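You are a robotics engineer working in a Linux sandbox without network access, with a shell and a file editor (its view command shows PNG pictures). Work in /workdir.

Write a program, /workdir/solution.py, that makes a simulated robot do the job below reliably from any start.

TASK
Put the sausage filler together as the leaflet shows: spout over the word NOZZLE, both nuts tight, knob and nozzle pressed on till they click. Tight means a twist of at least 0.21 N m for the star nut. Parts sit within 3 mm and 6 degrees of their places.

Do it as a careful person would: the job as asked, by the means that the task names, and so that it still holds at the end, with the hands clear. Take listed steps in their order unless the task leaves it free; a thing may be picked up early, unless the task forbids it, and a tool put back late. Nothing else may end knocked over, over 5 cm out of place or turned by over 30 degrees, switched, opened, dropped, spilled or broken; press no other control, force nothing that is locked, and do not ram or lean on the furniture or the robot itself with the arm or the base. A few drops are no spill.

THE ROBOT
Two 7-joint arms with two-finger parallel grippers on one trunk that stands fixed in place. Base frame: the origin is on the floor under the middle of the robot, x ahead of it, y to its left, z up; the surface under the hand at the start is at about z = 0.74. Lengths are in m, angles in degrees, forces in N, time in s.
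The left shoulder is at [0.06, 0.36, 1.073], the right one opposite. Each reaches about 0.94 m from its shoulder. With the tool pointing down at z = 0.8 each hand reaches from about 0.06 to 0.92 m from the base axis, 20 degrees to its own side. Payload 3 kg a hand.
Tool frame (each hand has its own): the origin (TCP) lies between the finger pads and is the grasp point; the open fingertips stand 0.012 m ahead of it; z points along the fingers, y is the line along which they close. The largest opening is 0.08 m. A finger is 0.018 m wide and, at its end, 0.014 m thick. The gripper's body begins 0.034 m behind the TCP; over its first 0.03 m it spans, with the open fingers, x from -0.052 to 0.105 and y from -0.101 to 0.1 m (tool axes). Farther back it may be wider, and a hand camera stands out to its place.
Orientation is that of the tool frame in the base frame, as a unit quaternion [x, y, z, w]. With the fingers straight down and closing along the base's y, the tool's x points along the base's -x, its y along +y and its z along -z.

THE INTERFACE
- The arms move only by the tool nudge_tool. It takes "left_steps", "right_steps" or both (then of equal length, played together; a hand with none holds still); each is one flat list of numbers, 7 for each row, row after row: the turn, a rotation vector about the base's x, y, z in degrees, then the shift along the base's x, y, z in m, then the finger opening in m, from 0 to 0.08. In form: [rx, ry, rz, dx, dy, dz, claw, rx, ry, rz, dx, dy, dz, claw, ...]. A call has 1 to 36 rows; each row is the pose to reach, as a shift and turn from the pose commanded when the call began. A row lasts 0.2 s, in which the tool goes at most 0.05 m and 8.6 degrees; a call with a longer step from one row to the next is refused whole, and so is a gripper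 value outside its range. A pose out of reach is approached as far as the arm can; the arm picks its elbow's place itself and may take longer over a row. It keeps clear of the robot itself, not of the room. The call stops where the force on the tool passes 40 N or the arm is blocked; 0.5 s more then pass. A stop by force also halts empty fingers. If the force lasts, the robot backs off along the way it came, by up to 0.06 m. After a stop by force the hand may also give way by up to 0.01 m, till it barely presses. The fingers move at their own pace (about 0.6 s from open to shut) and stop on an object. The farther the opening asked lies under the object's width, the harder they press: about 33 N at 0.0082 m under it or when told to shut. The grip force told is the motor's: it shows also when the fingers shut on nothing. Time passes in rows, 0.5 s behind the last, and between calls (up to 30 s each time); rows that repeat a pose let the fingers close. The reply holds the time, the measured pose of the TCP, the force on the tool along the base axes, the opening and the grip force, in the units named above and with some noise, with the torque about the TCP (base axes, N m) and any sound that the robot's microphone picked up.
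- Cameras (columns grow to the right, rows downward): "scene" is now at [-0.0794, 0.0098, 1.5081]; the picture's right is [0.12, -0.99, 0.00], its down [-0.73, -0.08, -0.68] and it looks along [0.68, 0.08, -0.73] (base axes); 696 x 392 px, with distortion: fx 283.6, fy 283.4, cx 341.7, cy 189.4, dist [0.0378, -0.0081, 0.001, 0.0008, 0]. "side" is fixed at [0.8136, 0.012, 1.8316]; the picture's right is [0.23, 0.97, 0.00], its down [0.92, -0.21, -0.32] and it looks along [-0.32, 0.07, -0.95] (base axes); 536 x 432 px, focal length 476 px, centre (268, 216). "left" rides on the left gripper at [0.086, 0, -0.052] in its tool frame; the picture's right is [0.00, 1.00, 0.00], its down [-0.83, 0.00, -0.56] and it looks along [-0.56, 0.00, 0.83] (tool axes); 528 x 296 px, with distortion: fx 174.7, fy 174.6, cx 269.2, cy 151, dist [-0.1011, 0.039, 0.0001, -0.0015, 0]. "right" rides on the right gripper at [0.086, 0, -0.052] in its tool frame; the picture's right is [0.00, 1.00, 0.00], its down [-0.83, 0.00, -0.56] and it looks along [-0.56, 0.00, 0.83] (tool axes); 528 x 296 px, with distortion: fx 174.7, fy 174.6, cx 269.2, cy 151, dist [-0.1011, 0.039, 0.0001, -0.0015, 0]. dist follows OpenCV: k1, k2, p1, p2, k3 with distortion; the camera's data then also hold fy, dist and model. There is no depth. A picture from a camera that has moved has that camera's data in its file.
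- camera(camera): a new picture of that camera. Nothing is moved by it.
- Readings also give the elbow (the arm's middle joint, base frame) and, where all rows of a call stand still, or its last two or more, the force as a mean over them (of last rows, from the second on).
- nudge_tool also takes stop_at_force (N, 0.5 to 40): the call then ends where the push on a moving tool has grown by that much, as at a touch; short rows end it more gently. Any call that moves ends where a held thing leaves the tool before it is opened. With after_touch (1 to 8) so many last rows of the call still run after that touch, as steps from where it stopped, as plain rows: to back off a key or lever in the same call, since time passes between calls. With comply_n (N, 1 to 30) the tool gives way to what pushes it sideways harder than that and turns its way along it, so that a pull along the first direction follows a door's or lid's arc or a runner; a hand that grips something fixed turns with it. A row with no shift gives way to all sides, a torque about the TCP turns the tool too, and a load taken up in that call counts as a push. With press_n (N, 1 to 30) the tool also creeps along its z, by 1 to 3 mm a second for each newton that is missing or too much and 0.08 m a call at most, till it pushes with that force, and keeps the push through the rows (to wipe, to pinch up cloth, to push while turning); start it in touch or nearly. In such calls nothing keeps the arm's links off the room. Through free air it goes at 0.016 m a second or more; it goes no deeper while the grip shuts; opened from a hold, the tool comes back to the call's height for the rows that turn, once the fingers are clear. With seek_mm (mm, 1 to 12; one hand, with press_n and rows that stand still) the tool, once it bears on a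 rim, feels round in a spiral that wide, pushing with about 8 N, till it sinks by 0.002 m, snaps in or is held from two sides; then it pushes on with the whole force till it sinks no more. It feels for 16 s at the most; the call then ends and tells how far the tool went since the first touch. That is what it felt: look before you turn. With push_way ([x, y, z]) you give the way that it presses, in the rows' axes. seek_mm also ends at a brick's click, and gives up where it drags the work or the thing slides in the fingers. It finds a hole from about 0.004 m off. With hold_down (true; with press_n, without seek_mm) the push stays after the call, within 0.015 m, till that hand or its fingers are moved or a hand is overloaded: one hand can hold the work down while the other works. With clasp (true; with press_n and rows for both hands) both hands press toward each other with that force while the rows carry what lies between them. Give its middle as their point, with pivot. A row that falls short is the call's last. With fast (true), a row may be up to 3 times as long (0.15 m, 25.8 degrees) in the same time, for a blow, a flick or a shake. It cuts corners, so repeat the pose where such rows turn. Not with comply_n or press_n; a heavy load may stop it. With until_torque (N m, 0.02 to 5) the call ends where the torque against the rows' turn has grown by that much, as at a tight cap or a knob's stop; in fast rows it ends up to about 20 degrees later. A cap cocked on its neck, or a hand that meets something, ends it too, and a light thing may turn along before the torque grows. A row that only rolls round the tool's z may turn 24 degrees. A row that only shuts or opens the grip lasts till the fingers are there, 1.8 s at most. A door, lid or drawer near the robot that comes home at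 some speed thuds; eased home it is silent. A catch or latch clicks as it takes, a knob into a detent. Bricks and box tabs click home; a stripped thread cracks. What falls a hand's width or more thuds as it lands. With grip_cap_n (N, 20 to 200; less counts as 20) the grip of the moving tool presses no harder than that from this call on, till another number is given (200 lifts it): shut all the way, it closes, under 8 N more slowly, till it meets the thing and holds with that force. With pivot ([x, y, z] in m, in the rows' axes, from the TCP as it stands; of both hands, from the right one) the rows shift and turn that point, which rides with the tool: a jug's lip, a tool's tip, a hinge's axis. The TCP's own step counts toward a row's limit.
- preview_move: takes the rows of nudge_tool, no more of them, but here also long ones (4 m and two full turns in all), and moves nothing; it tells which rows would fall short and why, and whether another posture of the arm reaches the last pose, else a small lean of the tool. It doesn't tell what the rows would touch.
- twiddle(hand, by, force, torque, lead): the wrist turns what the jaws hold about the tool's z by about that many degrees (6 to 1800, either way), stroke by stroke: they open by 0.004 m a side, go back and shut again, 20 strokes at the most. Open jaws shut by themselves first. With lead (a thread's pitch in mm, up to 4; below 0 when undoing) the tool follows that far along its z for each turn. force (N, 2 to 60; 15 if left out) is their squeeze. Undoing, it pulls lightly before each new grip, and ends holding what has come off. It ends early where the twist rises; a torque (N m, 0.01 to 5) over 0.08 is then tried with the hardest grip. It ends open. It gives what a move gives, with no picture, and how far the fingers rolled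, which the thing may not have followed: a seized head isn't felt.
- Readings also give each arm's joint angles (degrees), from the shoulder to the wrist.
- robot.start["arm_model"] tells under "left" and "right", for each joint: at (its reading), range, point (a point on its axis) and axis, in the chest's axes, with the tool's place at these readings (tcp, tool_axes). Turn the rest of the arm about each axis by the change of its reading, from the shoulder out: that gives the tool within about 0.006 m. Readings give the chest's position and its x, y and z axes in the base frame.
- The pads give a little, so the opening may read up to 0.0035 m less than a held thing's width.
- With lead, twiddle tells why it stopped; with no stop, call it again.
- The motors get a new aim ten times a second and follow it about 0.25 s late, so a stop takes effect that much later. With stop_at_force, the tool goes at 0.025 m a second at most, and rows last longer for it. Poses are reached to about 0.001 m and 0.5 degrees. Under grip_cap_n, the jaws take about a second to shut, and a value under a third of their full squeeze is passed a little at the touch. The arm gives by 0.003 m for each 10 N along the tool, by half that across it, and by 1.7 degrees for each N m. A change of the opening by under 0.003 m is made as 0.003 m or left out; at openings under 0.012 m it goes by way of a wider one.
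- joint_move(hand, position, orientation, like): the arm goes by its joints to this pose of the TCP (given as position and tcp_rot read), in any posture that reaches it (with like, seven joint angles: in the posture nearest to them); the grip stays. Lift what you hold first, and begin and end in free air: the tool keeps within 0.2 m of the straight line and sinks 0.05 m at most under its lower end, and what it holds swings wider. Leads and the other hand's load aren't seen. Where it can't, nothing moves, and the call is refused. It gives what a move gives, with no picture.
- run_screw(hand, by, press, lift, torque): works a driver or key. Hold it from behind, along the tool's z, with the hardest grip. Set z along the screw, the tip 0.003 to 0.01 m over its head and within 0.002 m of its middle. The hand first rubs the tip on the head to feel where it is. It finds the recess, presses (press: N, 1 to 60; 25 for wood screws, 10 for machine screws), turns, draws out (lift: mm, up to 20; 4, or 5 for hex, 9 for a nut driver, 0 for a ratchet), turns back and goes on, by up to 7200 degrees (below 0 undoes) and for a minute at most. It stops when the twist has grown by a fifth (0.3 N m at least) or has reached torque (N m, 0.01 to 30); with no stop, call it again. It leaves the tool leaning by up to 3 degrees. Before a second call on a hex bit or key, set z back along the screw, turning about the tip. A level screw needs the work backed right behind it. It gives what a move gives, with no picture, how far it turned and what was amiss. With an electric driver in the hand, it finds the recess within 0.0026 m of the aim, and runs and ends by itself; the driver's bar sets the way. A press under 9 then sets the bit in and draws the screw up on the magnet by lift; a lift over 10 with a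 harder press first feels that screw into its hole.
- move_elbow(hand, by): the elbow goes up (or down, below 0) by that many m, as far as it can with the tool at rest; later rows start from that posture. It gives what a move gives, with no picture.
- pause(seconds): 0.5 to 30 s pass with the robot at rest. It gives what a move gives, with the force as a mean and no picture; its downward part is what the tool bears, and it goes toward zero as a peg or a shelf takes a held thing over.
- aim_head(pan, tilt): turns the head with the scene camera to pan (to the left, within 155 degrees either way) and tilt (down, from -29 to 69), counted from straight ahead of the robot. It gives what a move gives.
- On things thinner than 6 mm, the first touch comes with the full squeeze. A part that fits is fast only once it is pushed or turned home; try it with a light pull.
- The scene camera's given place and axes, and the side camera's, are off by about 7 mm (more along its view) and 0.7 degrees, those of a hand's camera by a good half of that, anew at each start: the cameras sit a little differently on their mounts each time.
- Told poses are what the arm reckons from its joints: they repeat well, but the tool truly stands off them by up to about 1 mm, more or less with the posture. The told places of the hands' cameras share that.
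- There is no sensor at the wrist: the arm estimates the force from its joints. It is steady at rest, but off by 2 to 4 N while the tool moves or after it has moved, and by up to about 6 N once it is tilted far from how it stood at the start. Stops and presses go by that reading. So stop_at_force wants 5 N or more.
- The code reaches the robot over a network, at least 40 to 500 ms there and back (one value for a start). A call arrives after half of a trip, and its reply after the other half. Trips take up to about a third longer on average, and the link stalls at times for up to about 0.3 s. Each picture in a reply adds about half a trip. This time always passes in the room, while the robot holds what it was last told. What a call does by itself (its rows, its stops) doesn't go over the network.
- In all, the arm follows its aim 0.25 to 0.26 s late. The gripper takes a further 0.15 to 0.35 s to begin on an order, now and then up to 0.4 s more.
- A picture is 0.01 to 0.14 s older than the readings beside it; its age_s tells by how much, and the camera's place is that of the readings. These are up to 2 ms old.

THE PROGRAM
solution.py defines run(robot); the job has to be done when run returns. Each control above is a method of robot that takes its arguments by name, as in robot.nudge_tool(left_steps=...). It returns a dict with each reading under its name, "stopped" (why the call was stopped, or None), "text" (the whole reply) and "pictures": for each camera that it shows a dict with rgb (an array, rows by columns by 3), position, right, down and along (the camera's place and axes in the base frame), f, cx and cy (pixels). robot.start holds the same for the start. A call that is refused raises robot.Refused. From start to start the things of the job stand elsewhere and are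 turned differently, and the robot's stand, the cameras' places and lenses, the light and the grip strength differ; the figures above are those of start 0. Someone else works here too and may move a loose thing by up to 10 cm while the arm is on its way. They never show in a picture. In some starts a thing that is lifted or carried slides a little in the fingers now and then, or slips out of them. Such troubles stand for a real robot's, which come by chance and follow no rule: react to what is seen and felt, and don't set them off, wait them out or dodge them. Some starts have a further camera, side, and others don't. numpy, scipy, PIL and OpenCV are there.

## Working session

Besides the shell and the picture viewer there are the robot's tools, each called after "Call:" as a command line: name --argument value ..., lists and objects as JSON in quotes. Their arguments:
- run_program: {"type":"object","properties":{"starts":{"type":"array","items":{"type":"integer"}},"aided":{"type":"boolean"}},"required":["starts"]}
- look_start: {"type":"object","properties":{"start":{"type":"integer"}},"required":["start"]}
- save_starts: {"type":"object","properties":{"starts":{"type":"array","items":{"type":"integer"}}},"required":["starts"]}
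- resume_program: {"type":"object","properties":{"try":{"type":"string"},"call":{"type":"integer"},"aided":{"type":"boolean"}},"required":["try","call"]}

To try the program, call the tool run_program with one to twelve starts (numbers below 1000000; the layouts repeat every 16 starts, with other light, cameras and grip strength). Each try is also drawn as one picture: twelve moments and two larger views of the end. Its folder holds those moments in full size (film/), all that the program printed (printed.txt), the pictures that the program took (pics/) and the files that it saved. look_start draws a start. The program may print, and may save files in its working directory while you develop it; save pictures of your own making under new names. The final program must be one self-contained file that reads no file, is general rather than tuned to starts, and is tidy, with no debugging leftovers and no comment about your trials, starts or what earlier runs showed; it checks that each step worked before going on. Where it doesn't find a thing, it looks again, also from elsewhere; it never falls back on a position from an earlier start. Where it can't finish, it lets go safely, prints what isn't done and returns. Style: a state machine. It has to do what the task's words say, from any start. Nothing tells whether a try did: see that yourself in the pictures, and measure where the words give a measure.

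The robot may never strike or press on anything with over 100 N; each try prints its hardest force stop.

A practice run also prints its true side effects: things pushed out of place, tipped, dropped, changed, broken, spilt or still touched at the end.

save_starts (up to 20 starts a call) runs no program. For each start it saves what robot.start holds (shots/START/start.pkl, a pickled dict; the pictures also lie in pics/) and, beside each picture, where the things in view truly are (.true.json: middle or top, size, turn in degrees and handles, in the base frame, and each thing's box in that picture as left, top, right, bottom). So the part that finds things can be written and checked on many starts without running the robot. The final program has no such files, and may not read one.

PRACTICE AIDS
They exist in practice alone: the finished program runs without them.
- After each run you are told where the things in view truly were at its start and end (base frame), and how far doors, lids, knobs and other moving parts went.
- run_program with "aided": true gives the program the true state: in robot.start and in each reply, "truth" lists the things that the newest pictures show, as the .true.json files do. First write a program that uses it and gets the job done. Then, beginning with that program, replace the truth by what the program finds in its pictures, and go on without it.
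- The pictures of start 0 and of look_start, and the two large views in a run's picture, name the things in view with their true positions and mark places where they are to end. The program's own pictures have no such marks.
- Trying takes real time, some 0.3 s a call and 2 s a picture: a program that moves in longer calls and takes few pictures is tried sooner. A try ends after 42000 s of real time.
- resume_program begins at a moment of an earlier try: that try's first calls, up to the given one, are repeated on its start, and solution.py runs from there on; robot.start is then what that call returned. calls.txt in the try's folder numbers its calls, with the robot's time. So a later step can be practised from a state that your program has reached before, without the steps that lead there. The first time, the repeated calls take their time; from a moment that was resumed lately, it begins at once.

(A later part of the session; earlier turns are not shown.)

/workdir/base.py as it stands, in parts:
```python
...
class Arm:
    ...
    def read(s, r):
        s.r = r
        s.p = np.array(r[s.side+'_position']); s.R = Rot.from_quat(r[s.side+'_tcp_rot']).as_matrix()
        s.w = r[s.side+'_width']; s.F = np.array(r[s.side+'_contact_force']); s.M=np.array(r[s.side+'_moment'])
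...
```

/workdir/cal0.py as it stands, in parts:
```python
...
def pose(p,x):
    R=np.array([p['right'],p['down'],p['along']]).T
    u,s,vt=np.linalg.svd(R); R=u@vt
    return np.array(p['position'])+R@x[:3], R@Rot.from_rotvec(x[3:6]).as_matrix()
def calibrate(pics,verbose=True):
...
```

View /workdir/tmp/a.png

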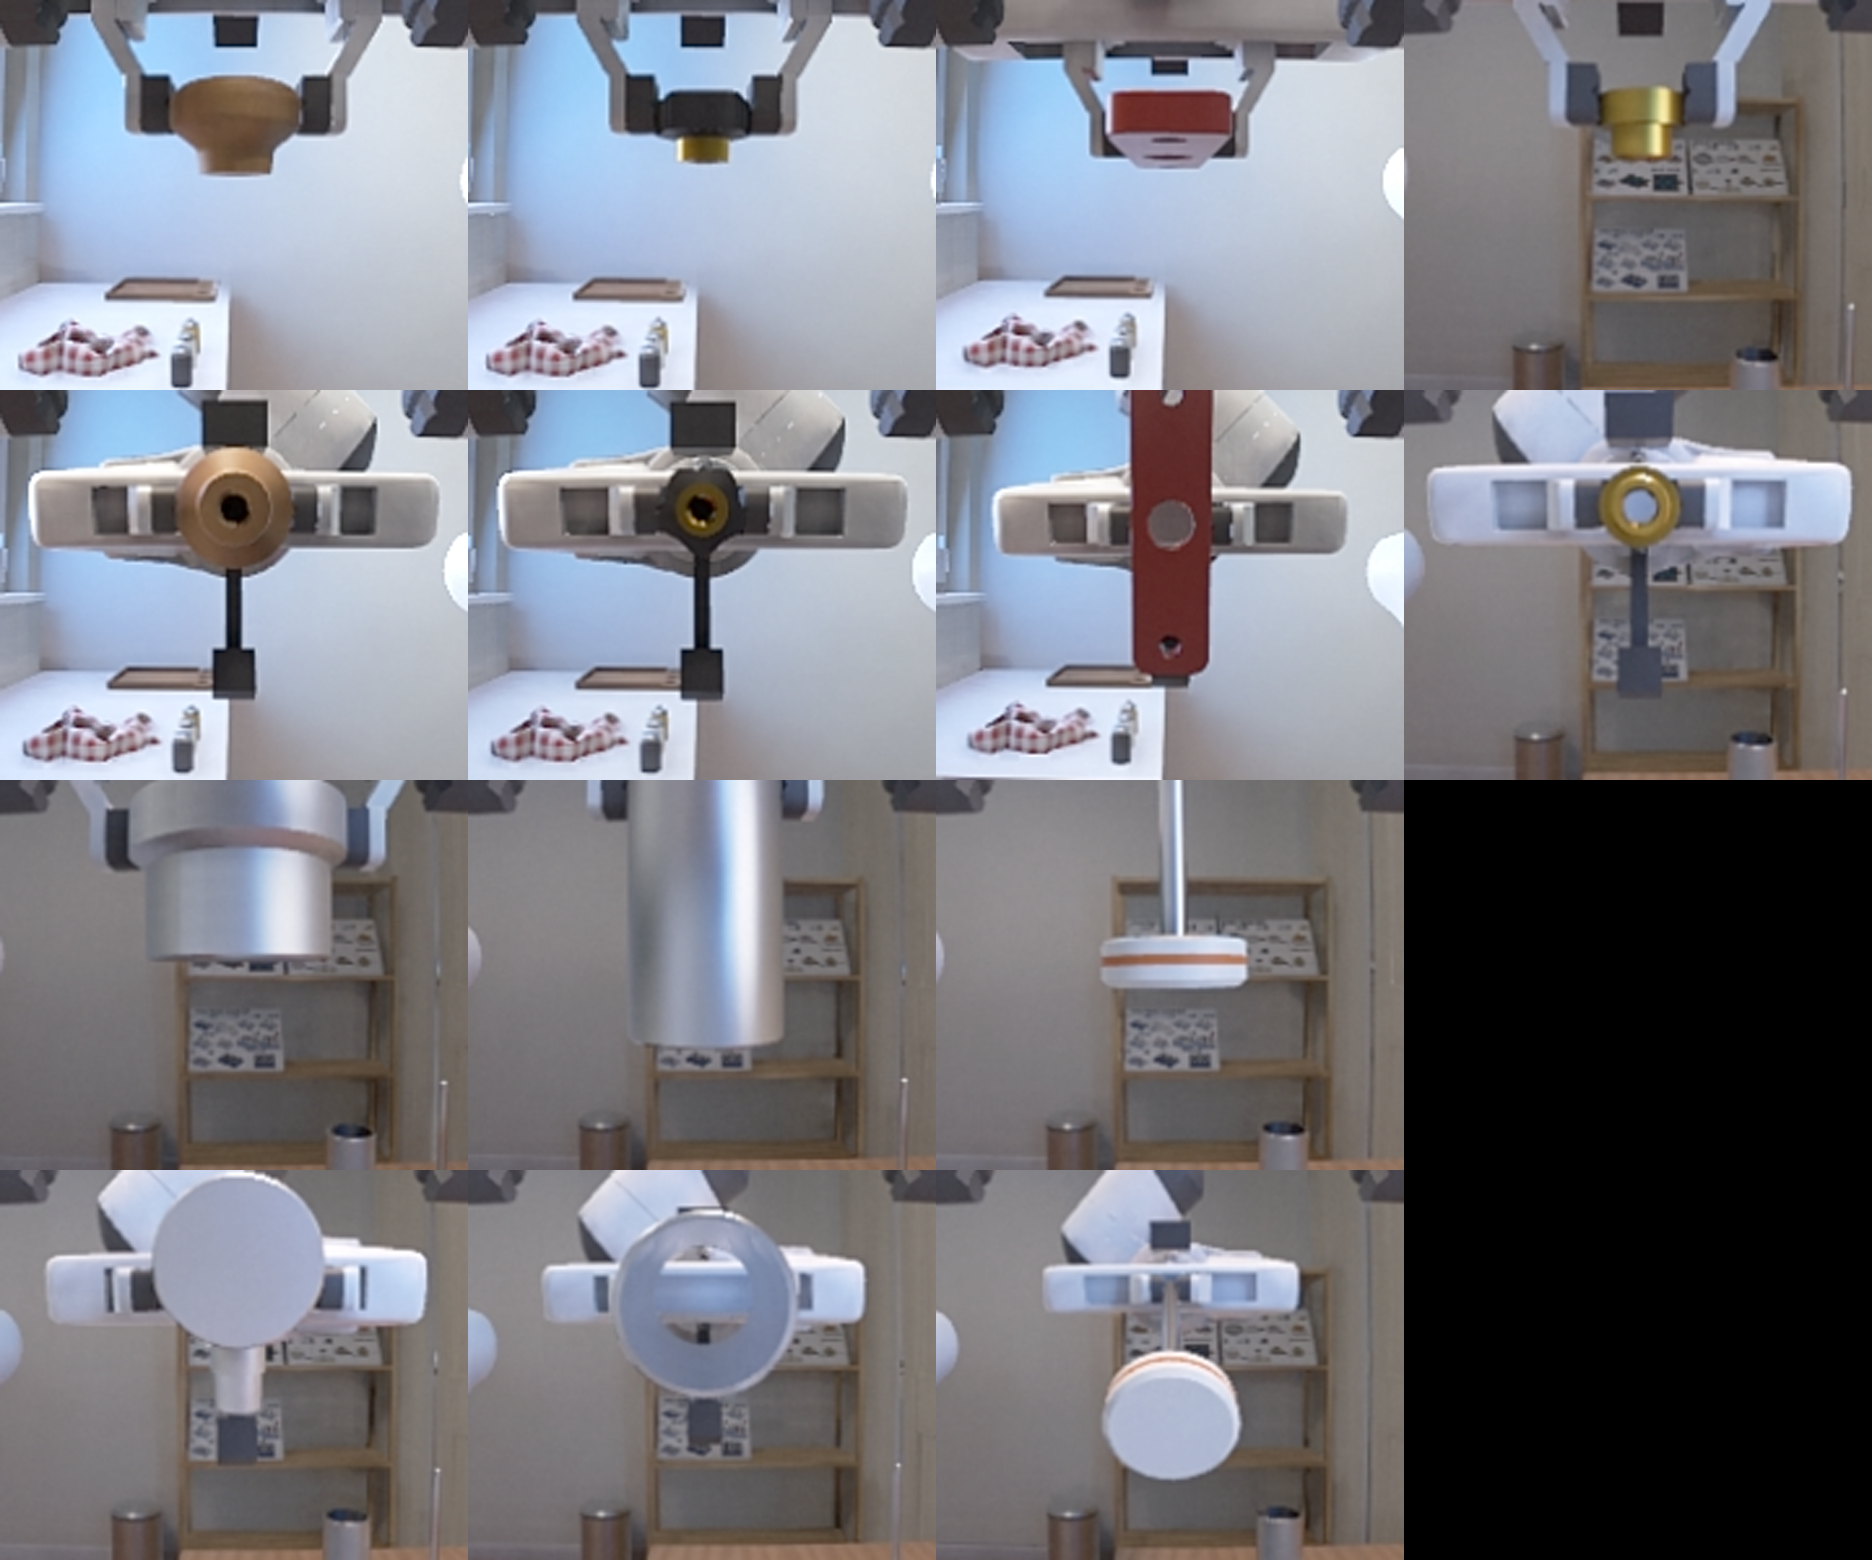

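```bash
cd /workdir; mkdir -p src; cat > src/00_head.py <<'E'
"""Assembles the sausage filler with two arms, guided by the hand cameras and by touch.

Lengths are in metres and angles in degrees; a pose is a 4 x 4 matrix in the base frame.
Every part has its own frame: the origin in the middle of its foot, z along its axis.
"""
import math

import cv2
import numpy as np
from scipy.optimize import least_squares
from scipy.spatial.transform import Rotation

MM = 0.001
EX, EY, EZ = np.eye(3)


# ---------------------------------------------------------------- geometry

def unit(v):
    v = np.asarray(v, float)
    return v / np.maximum(np.linalg.norm(v, axis=-1, keepdims=True), 1e-12)


def turn(axis, degrees):
    return Rotation.from_rotvec(unit(axis) * math.radians(degrees)).as_matrix()


def rotvec(matrix):
    return Rotation.from_matrix(matrix).as_rotvec()


def pose(position=(0, 0, 0), rotation=None):
    out = np.eye(4)
    out[:3, 3] = position
    if rotation is not None:
        out[:3, :3] = rotation
    return out


def inverse(t):
    return pose(-t[:3, :3].T @ t[:3, 3], t[:3, :3].T)


def apply(t, points):
    return np.asarray(points, float) @ t[:3, :3].T + t[:3, 3]


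def shifted(t, shift):
    return pose(t[:3, 3] + shift, t[:3, :3])


def turned(t, rotation, about):
    return pose(about + rotation @ (t[:3, 3] - about), rotation @ t[:3, :3])


def angle(a, b):
    return math.degrees(math.acos(np.clip(unit(a) @ unit(b), -1, 1)))


def swing(a, b):
    """The shortest rotation that takes direction a to direction b."""
    axis = np.cross(a, b)
    if np.linalg.norm(axis) < 1e-9:
        axis = np.cross(a, EX if abs(unit(a)[0]) < 0.9 else EY)
    return turn(axis, angle(a, b))


def heading(v):
    return math.degrees(math.atan2(v[1], v[0]))


def level(degrees):
    return np.array([math.cos(math.radians(degrees)), math.sin(math.radians(degrees)), 0.0])


def wrap(degrees, period=360.0):
    return (degrees + period / 2) % period - period / 2


def flat(v):
    return math.hypot(v[0], v[1])


E
cat > src/10_shapes.py <<'E'
# ---------------------------------------------------------------- shapes

class Lathe:
    """A solid swept round z from a closed profile of (radius, height) in mm, counter-clockwise.

    `outline` gives a section other than a circle, as (x, y) points for radius 1.
    A lathe that is not `solid` only lends its edges, as the rim of a hole does.
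    """
    CELL = 0.25 * MM

    def __init__(self, profile, outline=None, frame=None, solid=True, paint=None):
        self.profile = np.array(profile, float) * MM
        self.frame = np.eye(4) if frame is None else frame
        self.back = inverse(self.frame)
        self.solid, self.paint, self.round = solid, paint, outline is None
        if outline is None:
            a = np.linspace(-np.pi, np.pi, 48, endpoint=False)
            outline = np.c_[np.cos(a), np.sin(a)]
        self.outline = np.asarray(outline, float)
        self.low, self.high = self.profile[:, 1].min(), self.profile[:, 1].max()
        self.reach = self.profile[:, 0].max() * np.linalg.norm(self.outline, axis=1).max()
        dense = np.concatenate([np.linspace(a, b, 40) for a, b in
                                zip(self.outline, np.roll(self.outline, -1, 0))])
        self.scale = np.interp(np.linspace(-np.pi, np.pi, 721), np.arctan2(dense[:, 1], dense[:, 0]),
                               np.linalg.norm(dense, axis=1), period=2 * np.pi)
        cells = np.round((self.profile - [0, self.low]) / self.CELL).astype(np.int32)
        self.mask = np.zeros((cells[:, 1].max() + 1, cells[:, 0].max() + 2), np.uint8)
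        cv2.fillPoly(self.mask, [cells], 1)

    def inside(self, points):
        p = apply(self.back, points)
        r = np.hypot(p[..., 0], p[..., 1])
        if not self.round:
            r = r / self.scale[((np.arctan2(p[..., 1], p[..., 0]) + np.pi) * 360 / np.pi).astype(int)]
        col = np.minimum((r / self.CELL + 0.5).astype(int), self.mask.shape[1] - 1)
        row = np.clip(((p[..., 2] - self.low) / self.CELL + 0.5).astype(int), 0, self.mask.shape[0] - 1)
        return (self.mask[row, col] > 0) & (p[..., 2] > self.low) & (p[..., 2] < self.high)

    def blocks(self, points, eye):
        """Which points this solid hides from the eye."""
        ray = unit(eye - points)
        p, d = apply(self.back, points), ray @ self.back[:3, :3].T
        a = np.maximum(d[:, 0] ** 2 + d[:, 1] ** 2, 1e-9)
        b = (p[:, 0] * d[:, 0] + p[:, 1] * d[:, 1]) / a
        half = np.sqrt(np.maximum(b * b - (p[:, 0] ** 2 + p[:, 1] ** 2 - self.reach ** 2) / a, 0))
        dz = np.where(np.abs(d[:, 2]) < 1e-6, 1e-6, d[:, 2])
        z0, z1 = (self.low - p[:, 2]) / dz, (self.high - p[:, 2]) / dz
        start = np.maximum(np.maximum(-b - half, np.minimum(z0, z1)), 0.0)
        end = np.minimum(-b + half, np.maximum(z0, z1))
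        met = np.flatnonzero(end > start + 1e-4)
        hidden = np.zeros(len(points), bool)
        if len(met):
            t = start[met, None] + (end - start)[met, None] * np.linspace(0.02, 0.98, 20)
            hidden[met] = self.inside(points[met, None] + t[..., None] * ray[met, None]).any(1)
        return hidden

    def samples(self, step):
        """Points along the mesh's edges (place, tangent, two face normals, crease) and on its faces."""
        v = np.dstack([self.profile[:, :1] * self.outline[:, 0], self.profile[:, :1] * self.outline[:, 1],
                       np.repeat(self.profile[:, 1:], len(self.outline), 1)])
        v = apply(self.frame, v)
        up, on = np.roll(v, -1, 0), np.roll(v, -1, 1)
        across = np.cross(np.roll(up, -1, 1) - v, up - on)
        area = np.linalg.norm(across, axis=2) / 2
        normal = unit(across)
        edges = []
        for end, other in ((on, np.roll(normal, 1, 0)), (up, np.roll(normal, 1, 1))):
            a, b, n, m = (x.reshape(-1, 3) for x in (v, end, normal, other))
            length, cos = np.linalg.norm(b - a, axis=1), np.sum(n * m, 1)
            length[(np.linalg.norm(n, axis=1) < 0.5) | (np.linalg.norm(m, axis=1) < 0.5) | (cos > 0.99999)] = 0
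            if end is up:
                length = length.reshape(area.shape).T.ravel()
                a, b, n, m = (x.reshape(*area.shape, 3).transpose(1, 0, 2).reshape(-1, 3) for x in (a, b, n, m))
                cos = np.sum(n * m, 1)
            total = np.cumsum(length)
            at = np.arange(step / 2, total[-1], step)
            i = np.searchsorted(total, at)
            share = ((total[i] - at) / length[i])[:, None]
            edges.append(np.c_[b[i] + (a[i] - b[i]) * share, unit(b[i] - a[i]), n[i], m[i], cos[i] < 0.8])
        total = np.cumsum(area.ravel())
        i = np.searchsorted(total, np.arange(0, total[-1], (2 * step) ** 2) + 1e-12)
        share = (np.arange(len(i)) * 0.618 % 1)[:, None]
        a, b = ((v + on) / 2).reshape(-1, 3), ((up + np.roll(up, -1, 1)) / 2).reshape(-1, 3)
        return np.vstack(edges), np.c_[a[i] + (b[i] - a[i]) * share, normal.reshape(-1, 3)[i]]


class Shape:
    """A rigid part made of lathes, with the edges and faces that a camera can see of it."""

    def __init__(self, lathes, step=1.5 * MM):
        self.lathes = lathes
        sampled = [lathe.samples(step) for lathe in lathes]
        edges = np.vstack([e for e, _ in sampled])
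        self.points, self.tangent, self.face_a, self.face_b = (edges[:, k:k + 3] for k in (0, 3, 6, 9))
        self.crease = edges[:, 12] > 0
        self.hole = np.concatenate([np.full(len(e), not lathe.solid) for lathe, (e, _) in zip(lathes, sampled)])
        self.skin = np.vstack([f for lathe, (_, f) in zip(lathes, sampled) if lathe.solid])
        self.painted = np.vstack([f for lathe, (_, f) in zip(lathes, sampled) if lathe.paint] or [self.skin])
        low, high = self.points.min(0), self.points.max(0)
        self.middle, self.radius = (low + high) / 2, np.linalg.norm(high - low) / 2
        self.hull = self.points[self.crease] if self.crease.any() else self.points

    def blocks(self, points, eye):
        hidden = np.zeros(len(points), bool)
        for lathe in self.lathes:
            if lathe.solid:
                hidden |= lathe.blocks(points, eye)
        return hidden

    def contour(self, eye, most):
        """Points and tangents of the edges seen from the eye, and which of them are silhouette."""
        ray = eye - self.points
        a, b = np.sum(ray * self.face_a, 1) > 0, np.sum(ray * self.face_b, 1) > 0
        i = np.flatnonzero((a != b) | (self.crease & a))
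        i = i[::max(1, round(len(i) / most))]
        lifted = self.points[i] + 0.5 * MM * (unit(self.face_a[i] + self.face_b[i]) + unit(ray[i]))
        i = i[~self.blocks(lifted, eye)]
        return self.points[i], self.tangent[i], (a != b)[i] & ~self.hole[i]


def ring(inner, outer, low, high):
    return [(inner, low), (outer, low), (outer, high), (inner, high)]


def rounded(half_x, half_y, corner):
    """A rectangle with rounded corners, for a lathe of radius half_x."""
    out = []
    for k, (sx, sy) in enumerate(((1, 1), (-1, 1), (-1, -1), (1, -1))):
        a = np.radians(90 * k + np.linspace(0, 90, 7))
        out.append(np.c_[sx * (half_x - corner) + corner * np.cos(a), sy * (half_y - corner) + corner * np.sin(a)])
    return np.vstack(out) / half_x


def at_mm(x, y, z=0.0, rotation=None):
    return pose(np.array([x, y, z]) * MM, rotation)


E
cat > src/20_view.py <<'E'
# ---------------------------------------------------------------- pictures

def sample(image, uv):
    shape = uv.shape[:-1]
    if uv.size == 0:
        return np.zeros(shape + image.shape[2:], np.float32)
    uv = uv.reshape(-1, 2).astype(np.float32)
    pad = -len(uv) % 256
    grid = np.vstack([uv, np.zeros((pad, 2), np.float32)]).reshape(-1, 256, 2)
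    out = cv2.remap(image, grid, None, cv2.INTER_LINEAR, borderMode=cv2.BORDER_CONSTANT)
    return out.reshape(len(uv) + pad, -1)[:len(uv)].reshape(shape + image.shape[2:])


class View:
    """One picture with its camera, and the hand that carried it, if any."""

    def __init__(self, picture, mount=None, tool=None, opening=None):
        self.rgb = np.ascontiguousarray(picture["rgb"][..., :3])
        self.size = np.array(self.rgb.shape[1::-1])
        self.focal = np.array([picture["f"], picture.get("fy", picture["f"])], float)
        self.centre = np.array([picture["cx"], picture["cy"]], float)
        self.dist = np.array(picture.get("dist", np.zeros(5)), float)
        u, _, vt = np.linalg.svd(np.array([picture["right"], picture["down"], picture["along"]], float).T)
        self.told = pose(picture["position"], u @ vt)
        self.tool, self.opening = tool, opening
        self._tensor = None
        self.remount(np.eye(4) if mount is None else mount)

    def remount(self, mount):
        self.pose = self.told @ mount
        self.eye = self.pose[:3, 3]

    def project(self, points):
        p = (points - self.eye) @ self.pose[:3, :3]
        ahead = p[..., 2] > 0.01
        x, y = (np.clip(p[..., k] / np.where(ahead, p[..., 2], 1.0), -3, 3) for k in (0, 1))
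        k1, k2, p1, p2, k3 = self.dist
        rr = x * x + y * y
        radial = 1 + rr * (k1 + rr * (k2 + rr * k3))
        uv = np.stack([x * radial + 2 * p1 * x * y + p2 * (rr + 2 * x * x),
                       y * radial + p1 * (rr + 2 * y * y) + 2 * p2 * x * y], -1) * self.focal + self.centre
        uv[~ahead | (rr > 4.5)] = -999.0
        return uv

    def shows(self, uv, margin=3):
        return np.all((uv > margin) & (uv < self.size - 1 - margin), -1)

    def rays(self, uv):
        """Directions through these pixels, in the camera's own axes, with z = 1."""
        lens = np.array([[self.focal[0], 0, self.centre[0]], [0, self.focal[1], self.centre[1]], [0, 0, 1]])
        xy = cv2.undistortPointsIter(np.asarray(uv, float).reshape(-1, 1, 2), lens, self.dist, None, None,
                                     (cv2.TERM_CRITERIA_COUNT, 30, 0)).reshape(-1, 2)
        return np.c_[xy, np.ones(len(xy))]

    @property
    def tensor(self):
        """The colour gradient's outer product relative to the local brightness, at twice the resolution."""
        if self._tensor is None:
            big = cv2.resize(self.rgb.astype(np.float32), None, fx=2, fy=2, interpolation=cv2.INTER_CUBIC)
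            r, g, b = cv2.split(big)
            grey = cv2.GaussianBlur((r + g + b) / 3, (0, 0), 1.1)
            gain = 1 / (cv2.GaussianBlur(grey, (0, 0), 5) + 30)
            out = np.zeros(big.shape, np.float32)
            for channel in (grey, cv2.GaussianBlur(r - b, (0, 0), 1.6) * 0.8,
                            cv2.GaussianBlur(g - (r + b) / 2, (0, 0), 1.6) * 0.8):
                gx, gy = (cv2.Sobel(channel, cv2.CV_32F, dx, 1 - dx) * gain / 4 for dx in (1, 0))
                out += cv2.merge([gx * gx, gx * gy, gy * gy])
            self._tensor = out
        return self._tensor

    def edge(self, uv, normal):
        """How strong an edge runs through each pixel across the given normal."""
        j = sample(self.tensor, uv * 2 + 0.5)
        nx, ny = normal[..., 0], normal[..., 1]
        across = j[..., 0] * nx * nx + 2 * j[..., 1] * nx * ny + j[..., 2] * ny * ny
        return np.sqrt(np.maximum(3 * across - 2 * (j[..., 0] + j[..., 2]), 0))

    def behind_fingers(self, points):
        hidden = np.zeros(len(points), bool)
        if self.tool is None:
            return hidden
        back = inverse(self.tool)
        p, eye = apply(back, points), apply(back, self.eye)
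        for side in (1, -1):
            for (y0, z0), (y1, z1), thick, half in FINGER_LINKS:
                along = unit([0, side * (y1 - y0), z1 - z0])
                axes = np.array([EX, np.cross(along, EX), along])
                middle = np.array([0, side * (self.opening / 2 + (y0 + y1) / 2), (z0 + z1) / 2])
                extent = np.array([half, thick / 2, math.hypot(y1 - y0, z1 - z0) / 2])
                a, d = (p - middle) @ axes.T, (eye - p) @ axes.T + 1e-9
                t0, t1 = (-extent - a) / d, (extent - a) / d
                hidden |= np.maximum(np.minimum(t0, t1).max(1), 0) < np.minimum(np.maximum(t0, t1).min(1), 1)
        return hidden

    def sees(self, points, others=()):
        """Which points lie in the picture, hidden neither by the fingers nor by the other (shape, pose)s."""
        seen = self.shows(self.project(points)) & ~self.behind_fingers(points)
        for shape, place in others:
            i = np.flatnonzero(seen)
            ray, to = unit(self.eye - points[i]), apply(place, shape.middle) - points[i]
            i = i[np.linalg.norm(np.cross(ray, to), axis=1) < shape.radius]
            if len(i):
                back = inverse(place)
                eye, p = apply(back, self.eye), apply(back, points[i])
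                seen[i] = ~shape.blocks(p + unit(eye - p) * MM, eye)
        return seen

    def normals(self, points, tangents):
        uv = self.project(points)
        along = self.project(points + tangents * 1e-4) - uv
        return uv, unit(along[:, ::-1] * [1, -1])

    def match(self, uv, normal, reach):
        """Offsets along the normals to the best edges nearby, and how far each may be trusted."""
        step = 0.5 if reach > 2 else 0.25
        offsets = np.arange(-reach - step, reach + 1.5 * step, step)
        strength = self.edge(uv[:, None] + offsets[:, None] * normal[:, None], normal[:, None])
        left, mid, right = strength[:, :-2], strength[:, 1:-1], strength[:, 2:]
        merit = mid / (mid + EDGE) * ((mid >= left) & (mid > right))
        merit = merit ** 2 * np.exp(-0.5 * (offsets[1:-1] / (0.6 * reach)) ** 2)
        rows, k = np.arange(len(uv)), merit.argmax(1)
        left, mid, right = left[rows, k], mid[rows, k], right[rows, k]
        fine = np.clip((right - left) / np.maximum(2 * (2 * mid - left - right), 1e-9), -0.5, 0.5)
        return offsets[k + 1] + fine * step, (mid / (mid + EDGE)) ** 2 * (merit[rows, k] > 0)


EDGE = 0.05
FINGER_LINKS = [((0.0070, -0.0072), (0.0070, 0.0130), 0.0156, 0.0098),
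                ((0.0120, -0.0040), (0.0240, -0.0280), 0.0080, 0.0110),
                ((0.0130, -0.0240), (0.0130, -0.0420), 0.0280, 0.0110)]


def outline_in(view, shape, place, others, most):
    """The part's edges that this view shows: points, pixels, normals and which are silhouette."""
    points, tangents, rim = shape.contour(apply(inverse(place), view.eye), most)
    points, tangents = apply(place, points), tangents @ place[:3, :3].T
    keep = view.sees(points, others) & (np.abs(np.sum(unit(view.eye - points) * tangents, 1)) < 0.97)
    return (points[keep], *view.normals(points[keep], tangents[keep]), rim[keep])


def leeway(shift, degrees, axes=None):
    """The information matrix of a pose known to these spreads along and about the axes."""
    spread = np.r_[np.broadcast_to(shift, 3), np.radians(np.broadcast_to(degrees, 3))]
    frame = np.kron(np.eye(2), np.eye(3) if axes is None else axes)
    return frame @ np.diag(spread ** -2.0) @ frame.T


def fit(shape, guess, views, prior, others=(), reaches=(5, 4, 3, 2, 1.5, 1.2), most=240, pivot=None):
    """Moves the part from the guess till its edges lie on those in the views."""
    pivot = shape.middle if pivot is None else pivot
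    place = guess
    for reach in reaches:
        centre = apply(place, pivot)
        away = np.r_[centre - apply(guess, pivot), rotvec(place[:3, :3] @ guess[:3, :3].T)]
        rows, misses, trusts = [], [], []
        for view in views:
            points, uv, normal, _ = outline_in(view, shape, place, others, most)
            if len(points) < 6:
                continue
            miss, trust = view.match(uv, normal, reach)
            slope = np.stack([np.sum((view.project(points + 1e-4 * e) - uv) * normal, 1) for e in np.eye(3)], 1) * 1e4
            rows.append(np.c_[slope, np.cross(points - centre, slope)])
            misses.append(miss)
            trusts.append(trust)
        if not rows:
            break
        rows, misses, trusts = np.vstack(rows), np.concatenate(misses), np.concatenate(trusts)
        step = np.zeros(6)
        for _ in range(4):
            weight = trusts / (1 + ((misses - rows @ step) / (0.35 * reach)) ** 2) / max(reach / 1.5, 1) ** 2
            step = np.linalg.solve(rows.T * weight @ rows + prior, rows.T * weight @ misses - prior @ away)
        place = shifted(turned(place, Rotation.from_rotvec(step[3:]).as_matrix(), centre), step[:3])
    return place


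def agreement(shape, place, views, others=(), most=240):
    """From 0 to 1: how much of the part's visible edge lies on edges in the views."""
    total = count = 0.0
    for view in views:
        points, uv, normal, rim = outline_in(view, shape, place, others, most)
        if len(points):
            miss, trust = view.match(uv, normal, 1.5)
            weight = np.where(rim, 1.0, 0.5)
            total += np.sum(weight * np.sqrt(trust) * np.exp(-0.5 * (miss / 0.8) ** 2))
            count += weight.sum()
    return total / (count + 5)


E
cat > src/15_parts.py <<'E'
def lobes(count, depth):
    a = np.linspace(-np.pi, np.pi, 60, endpoint=False)
    r = 1 - depth * (1 - np.cos(count * a)) / 2
    return np.c_[r * np.cos(a), r * np.sin(a)]


SEAT_X, ROD_Y = 15.0, 55.0
SHAPES = {
    "stand": Shape([Lathe(ring(0, 55, 0, 12), rounded(55, 90, 14), at_mm(-SEAT_X, 0), paint=True),
                    Lathe(ring(29, 32, 12, 16))]
                   + [Lathe(ring(0, 4, 18, 188), frame=at_mm(0, y)) for y in (-ROD_Y, ROD_Y)], 3 * MM),
    "head": Shape([Lathe([(0, 0), (28, 0), (28, 29), (34.5, 33), (34.5, 47), (31, 47), (31, 36), (24, 36), (7, 14),
                          (0, 14)], paint=True),
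                   Lathe([(6, 27), (10, 27), (10, 38), (8.5, 38), (8.5, 55.5), (6, 55.5)],
                         frame=at_mm(0, 0, 19, turn(EY, -90)))], 2 * MM),
    "ring": Shape([Lathe(ring(23, 30, 0, 5))], 2 * MM),
    "barrel": Shape([Lathe(ring(27, 30, 0, 105))], 3 * MM),
    "plunger": Shape([Lathe(ring(0, 26, 0, 14), paint=True), Lathe(ring(0, 5, 14, 167))], 2 * MM),
    "bar": Shape([Lathe(ring(0, 18, 0, 12), rounded(18, 70, 7))]
                 + [Lathe(ring(0, r, 11.9, 12), frame=at_mm(0, y), solid=False)
                    for y, r in ((-ROD_Y, 5), (0, 10.5), (ROD_Y, 5))], 2 * MM),
    "bush": Shape([Lathe([(5.5, 0), (10, 0), (10, 10), (14, 10), (14, 20), (5.5, 20)])], 1.2 * MM),
    "nut": Shape([Lathe([(0, 8), (14.5, 8), (16.5, 10), (16.5, 19), (13, 22), (0, 22)], lobes(5, 0.18), paint=True),
                  Lathe(ring(4, 8, 0, 8))], 1.2 * MM),
    "knob": Shape([Lathe([(5, 0), (12, 0), (12, 7), (21, 16), (22, 21), (20.5, 26), (13, 29.3), (0, 30), (0, 15),
                          (5, 15)])]),
    "nozzle": Shape([Lathe([(9, 0), (13, 0), (13, 24), (8, 48), (6.5, 85), (5, 85), (6, 48), (9, 20)])]),
}


E
cat > dev.py <<'E'
import glob,pickle,sys,time,json
exec(''.join(open(f).read() for f in sorted(glob.glob('/workdir/src/[0-9]*.py'))))
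np.set_printoptions(precision=4, suppress=True, linewidth=170)
def toolpose(r,side): return pose(r[side+'_position'],Rotation.from_quat(r[side+'_tcp_rot']).as_matrix())
def mnt(x): return pose(x[:3],Rotation.from_rotvec(x[3:]).as_matrix())
def overlay(view,items,s=4,pad=12,others=(),box=None,gamma=0.7):
    pts=[]
    for k,(sh,pl) in enumerate(items):
        p,uv,n,rim=outline_in(view,sh,pl,list(others)+[x for j,x in enumerate(items) if j!=k],500); pts.append(uv)
    al=np.vstack(pts) if pts else np.zeros((0,2))
    if box is None:
        if len(al)==0: return np.zeros((20,20,3),np.uint8)
        box=np.r_[np.maximum(al.min(0)-pad,0),np.minimum(al.max(0)+pad,view.size)].astype(int)
    x0,y0,x1,y1=box
    if s is None or s>20: s=min((s or 400)/max(x1-x0,y1-y0),8)
    im=(255*(view.rgb[y0:y1,x0:x1,::-1]/255.)**gamma).astype(np.uint8)
    im=cv2.resize(im,None,fx=s,fy=s,interpolation=cv2.INTER_CUBIC)
    for u in al:
        q=np.round((u-[x0,y0]+0.5)*s-0.5).astype(int); cv2.rectangle(im,tuple(q),tuple(q+(1 if s>2.5 else 0)),(0,255,0),-1)
    return im[::-1,::-1].copy() if view.tool is not None else im
def sheet(ims,path,width=1600):
    rows=[];cur=[]
    for im in ims:
        if cur and sum(i.shape[1] for i in cur)+im.shape[1]>width: rows.append(cur);cur=[]
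        cur.append(im)
    rows.append(cur); out=[]
    W=max(sum(i.shape[1] for i in r) for r in rows)
    for r in rows:
        h=max(i.shape[0] for i in r); a=np.hstack([cv2.copyMakeBorder(i,0,h-i.shape[0],0,0,0) for i in r]); out.append(cv2.copyMakeBorder(a,0,2,0,W-a.shape[1],0))
    cv2.imwrite(path,np.vstack(out))
E
cat > t1.py <<'E'
from dev import *
import cal0
L3=pickle.load(open('runs/003_start0/log.pkl','rb')); L4=pickle.load(open('runs/004_start0/log.pkl','rb'))
X={}
for side in('left','right'):
    pics=[l[2] for l in L3 if l[1]==side]+[l[2] for l in L4 if l[1]==side and 'own' not in l[0]]
    X[side]=cal0.calibrate(pics)
pickle.dump(X,open('tmp/X0.pkl','wb'))
E
python3 t1.py
```

```text
n 15507 rms 0.335 mm [ 0.7847 -2.2612 -1.4144] deg [-0.1009 -0.0842 -0.1757] sd [0.0487 0.1638 0.12   0.0202 0.0081 0.01  ]
n 7924 rms 0.338 mm [ 0.3674 -3.01    5.5685] deg [ 0.1626  0.2118 -0.0455] sd [0.0547 0.0687 0.0918 0.009  0.0084 0.0123]/workdir/cal0.py:34: RuntimeWarning: invalid value encountered in divide
  out.append(175*e/np.sqrt((ga[:,:2]**2).sum(1)+(gb[:,:2]**2).sum(1)))
```

```bash
cd /workdir; cat > src/40_arm.py <<'E'
# ---------------------------------------------------------------- arms

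DOWN = np.diag([-1.0, 1.0, -1.0])
CAMERA_AT = np.array([0.086, 0.0, -0.052])
CAMERA_ALONG = unit([-0.5624, 0.0, 0.8269])
OPEN = 0.08


def attitude(yaw=0.0, tilt=0.0):
    """The tool's axes. At yaw 0 the camera is on the robot's side; a tilt of 34 makes it look straight down."""
    return turn(EZ, yaw) @ turn(EY, tilt) @ DOWN


def looking_at(target, rotation, distance):
    return pose(target - rotation @ (CAMERA_AT + CAMERA_ALONG * distance), rotation)


class Arm:
    """One arm with its gripper and camera. Its readings come from the rig's latest reply."""

    def __init__(self, rig, side):
        self.rig, self.side = rig, side
        self.sign = 1 if side == "left" else -1
        self.claw = OPEN
        self.mount = np.eye(4)

    def reading(self, name):
        return self.rig.readings[f"{self.side}_{name}"]

    @property
    def pose(self):
        return pose(self.reading("position"), Rotation.from_quat(self.reading("tcp_rot")).as_matrix())

    @property
    def position(self):
        return np.array(self.reading("position"), float)

    @property
    def opening(self):
        return self.reading("width")

    @property
    def force(self):
        return np.array(self.reading("contact_force"), float)

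    def split(self, rotation):
        """An attitude as a lean from the vertical and a yaw, the yaw within the wrist's range."""
        lean = swing(-EZ, rotation[:, 2])
        middle = -55.0 * self.sign
        return rotvec(lean), middle + wrap(heading(lean.T @ rotation[:, 1]) - 90 - middle)

    def line(self, start, end, step=0.04, spin=7.5):
        """Poses from start to end, at most one row's way apart."""
        (lean0, yaw0), (lean1, yaw1) = self.split(start[:3, :3]), self.split(end[:3, :3])
        sweep = math.hypot(math.degrees(np.linalg.norm(lean1 - lean0)), yaw1 - yaw0) * 1.1
        count = max(1, math.ceil(np.linalg.norm(end[:3, 3] - start[:3, 3]) / step), math.ceil(sweep / spin))
        return [pose(start[:3, 3] + (end[:3, 3] - start[:3, 3]) * s,
                     Rotation.from_rotvec(lean0 + (lean1 - lean0) * s).as_matrix() @ attitude(yaw0 + (yaw1 - yaw0) * s))
                for s in np.arange(1, count + 1) / count]

    def rows(self, poses):
        here = self.pose
        return {f"{self.side}_steps": [float(v) for t in poses for v in (
            *np.degrees(rotvec(t[:3, :3] @ here[:3, :3].T)), *(t[:3, 3] - here[:3, 3]), self.claw)]}

    def play(self, poses, **options):
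        """Runs through the poses; tells why the arm stopped, or None."""
        while poses:
            here = self.pose
            far = [np.linalg.norm(rotvec(t[:3, :3] @ here[:3, :3].T)) > 2.6 for t in poses[:36]] + [True]
            count = far.index(True)
            stopped = self.rig.call("nudge_tool", **self.rows(poses[:count]), **options)["stopped"]
            if stopped:
                return stopped
            poses = poses[count:]
        return None

    def path(self, targets, step=0.04, spin=7.5):
        poses = [self.pose]
        for target in targets:
            poses += self.line(poses[-1], target, step, spin)
        return poses[1:]

    def move(self, *targets, claw=None, step=0.04, spin=7.5, rest=1, **options):
        self.claw = self.claw if claw is None else float(np.clip(claw, 0, OPEN))
        poses = self.path(targets, step, spin)
        return self.play(poses + poses[-1:] * rest, **options)

    def shift(self, by, **options):
        return self.move(shifted(self.pose, by), **options)

    def grip(self, claw, **options):
        self.claw = float(np.clip(claw, 0, OPEN))
        self.play([self.pose] * 3, **options)

    def look(self):
        picture = self.rig.call("camera", camera=self.side)["pictures"][self.side]
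        return View(picture, self.mount, self.pose, self.opening)


class Rig:
    """The robot's interface, with the latest readings and sounds."""

    def __init__(self, robot):
        self.robot = robot
        self.readings = dict(robot.start)
        self.left, self.right = Arm(self, "left"), Arm(self, "right")
        self.arms = (self.left, self.right)

    def call(self, tool, **arguments):
        reply = getattr(self.robot, tool)(**arguments)
        self.readings.update(reply)
        return reply


E
cat > devlog.py <<'E'

# ---- development logging
import pickle, atexit
np.set_printoptions(precision=4, suppress=True, linewidth=170)
LOG=[]; TAG=['']; LOGF=open('log.txt','w')
def note(*a):
    print(*a,file=LOGF); LOGF.flush()
_call=Rig.call
def _logged(self,tool,**kw):
    r=_call(self,tool,**kw)
    self.n=getattr(self,'n',0)+1
    if r.get('truth'): self.truth=r['truth']
    side='left' if ('left_steps' in kw or kw.get('hand')=='left' or kw.get('camera')=='left') else 'right'
    if tool=='camera':
        c=kw['camera']; arm=getattr(self,c,None)
        LOG.append(dict(tag=TAG[0],n=self.n,side=c,pic=r['pictures'][c],tool=arm and arm.pose,opening=arm and arm.opening,mount=arm and arm.mount,truth=r.get('truth')))
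        note(f'#{self.n} camera {c} [{len(LOG)-1}] {TAG[0]}')
    elif tool=='preview_move': note(f'#{self.n} preview {side}', r['text'][:300].replace('\n',' | '))
    else:
        std=('time','left_','right_','chest','head pan','left joints','right joints','truth')
        extra=' | '.join(l for l in r['text'].split('\n') if not l.startswith(std))
        o={k:(np.round(v,3) if k!='hand' else v) for k,v in kw.items() if not k.endswith('steps')}
        note(f"#{self.n} t{r.get('time')} {tool[:7]} {side[0]} {o or ''} p{r.get(side+'_position')} F{r.get(side+'_contact_force')} M{r.get(side+'_moment')} w{r.get(side+'_width')} g{r.get(side+'_finger_force')} {extra[:400]}")
    return r
Rig.call=_logged
def dump(): pickle.dump(LOG,open('log.pkl','wb'))
def truth(rig,name): return [t for t in getattr(rig,'truth',rig.robot.start.get('truth')) if name in t['name']]
def run(robot):
    try: main(robot)
    finally: dump()
E
cat > build.sh <<'E'
#!/bin/bash
# build.sh exp.py : library + logging + experiment -> solution.py
cd /workdir; cat src/[0-9]*.py devlog.py $1 > solution.py; python3 -c "import ast;ast.parse(open('solution.py').read())"
E
chmod +x build.sh; mkdir -p exp; cat > exp/survey.py <<'E'
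def red_stand(views):
    out=[]
    for v in views:
        r,g,b=cv2.split(v.rgb.astype(np.float32))
        m=((r>1.7*g)&(r>1.5*b)&(b>0.75*g)&(r>50)).astype(np.uint8)
        xs,ys=np.meshgrid(np.arange(0.2,1.0,0.004),np.arange(-0.6,0.6,0.004),indexing='ij')
        top=sample(m.astype(np.float32),v.project(np.dstack([xs,ys,np.full_like(xs,0.764)])))
        out.append(cv2.blur(top,(45,27))-0.7*cv2.blur(top,(65,47)))
    s=sum(out); i=np.unravel_index(s.argmax(),s.shape)
    return np.array([xs[i],ys[i],0.76])
def main(robot):
    rig=Rig(robot)
    S=red_stand([View(robot.start['pictures'][c]) for c in('scene','left','right')]); print(S)
    for A in rig.arms: A.move(pose([0.35,A.sign*0.5,1.12],attitude()))
    rig.call('camera',camera='scene')
    for A in rig.arms:
        g=A.sign
        for (x,y),yaw,tilt,d,w in [((-0.04,0.34),0,20,0.33,0.08),((0.02,0.36),45,15,0.33,0.05),((-0.08,0.28),-70,15,0.33,0.02),((0.02,0.08),-50,20,0.33,0.065),((-0.12,0.08),0,25,0.31,0.035),((0.0,0.12),0,0,0.37,0.08)]:
            s=A.move(looking_at(S+[x,g*y,0],attitude(g*yaw,tilt),d),claw=w,rest=2)
            if s: print(s)
            A.look()
        A.move(pose([0.35,A.sign*0.5,1.12],attitude()))
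    A=rig.right
    for t in (pose([0.7,0.3,0.9],attitude()),pose([0.5,0,0.9],attitude(170)),pose([0.5,0,0.9],attitude(0,-80))):
        r=rig.call('preview_move',**A.rows(A.path([t],0.2,25))); note(r)
E
./build.sh exp/survey.py
```

```text
(no output)
```

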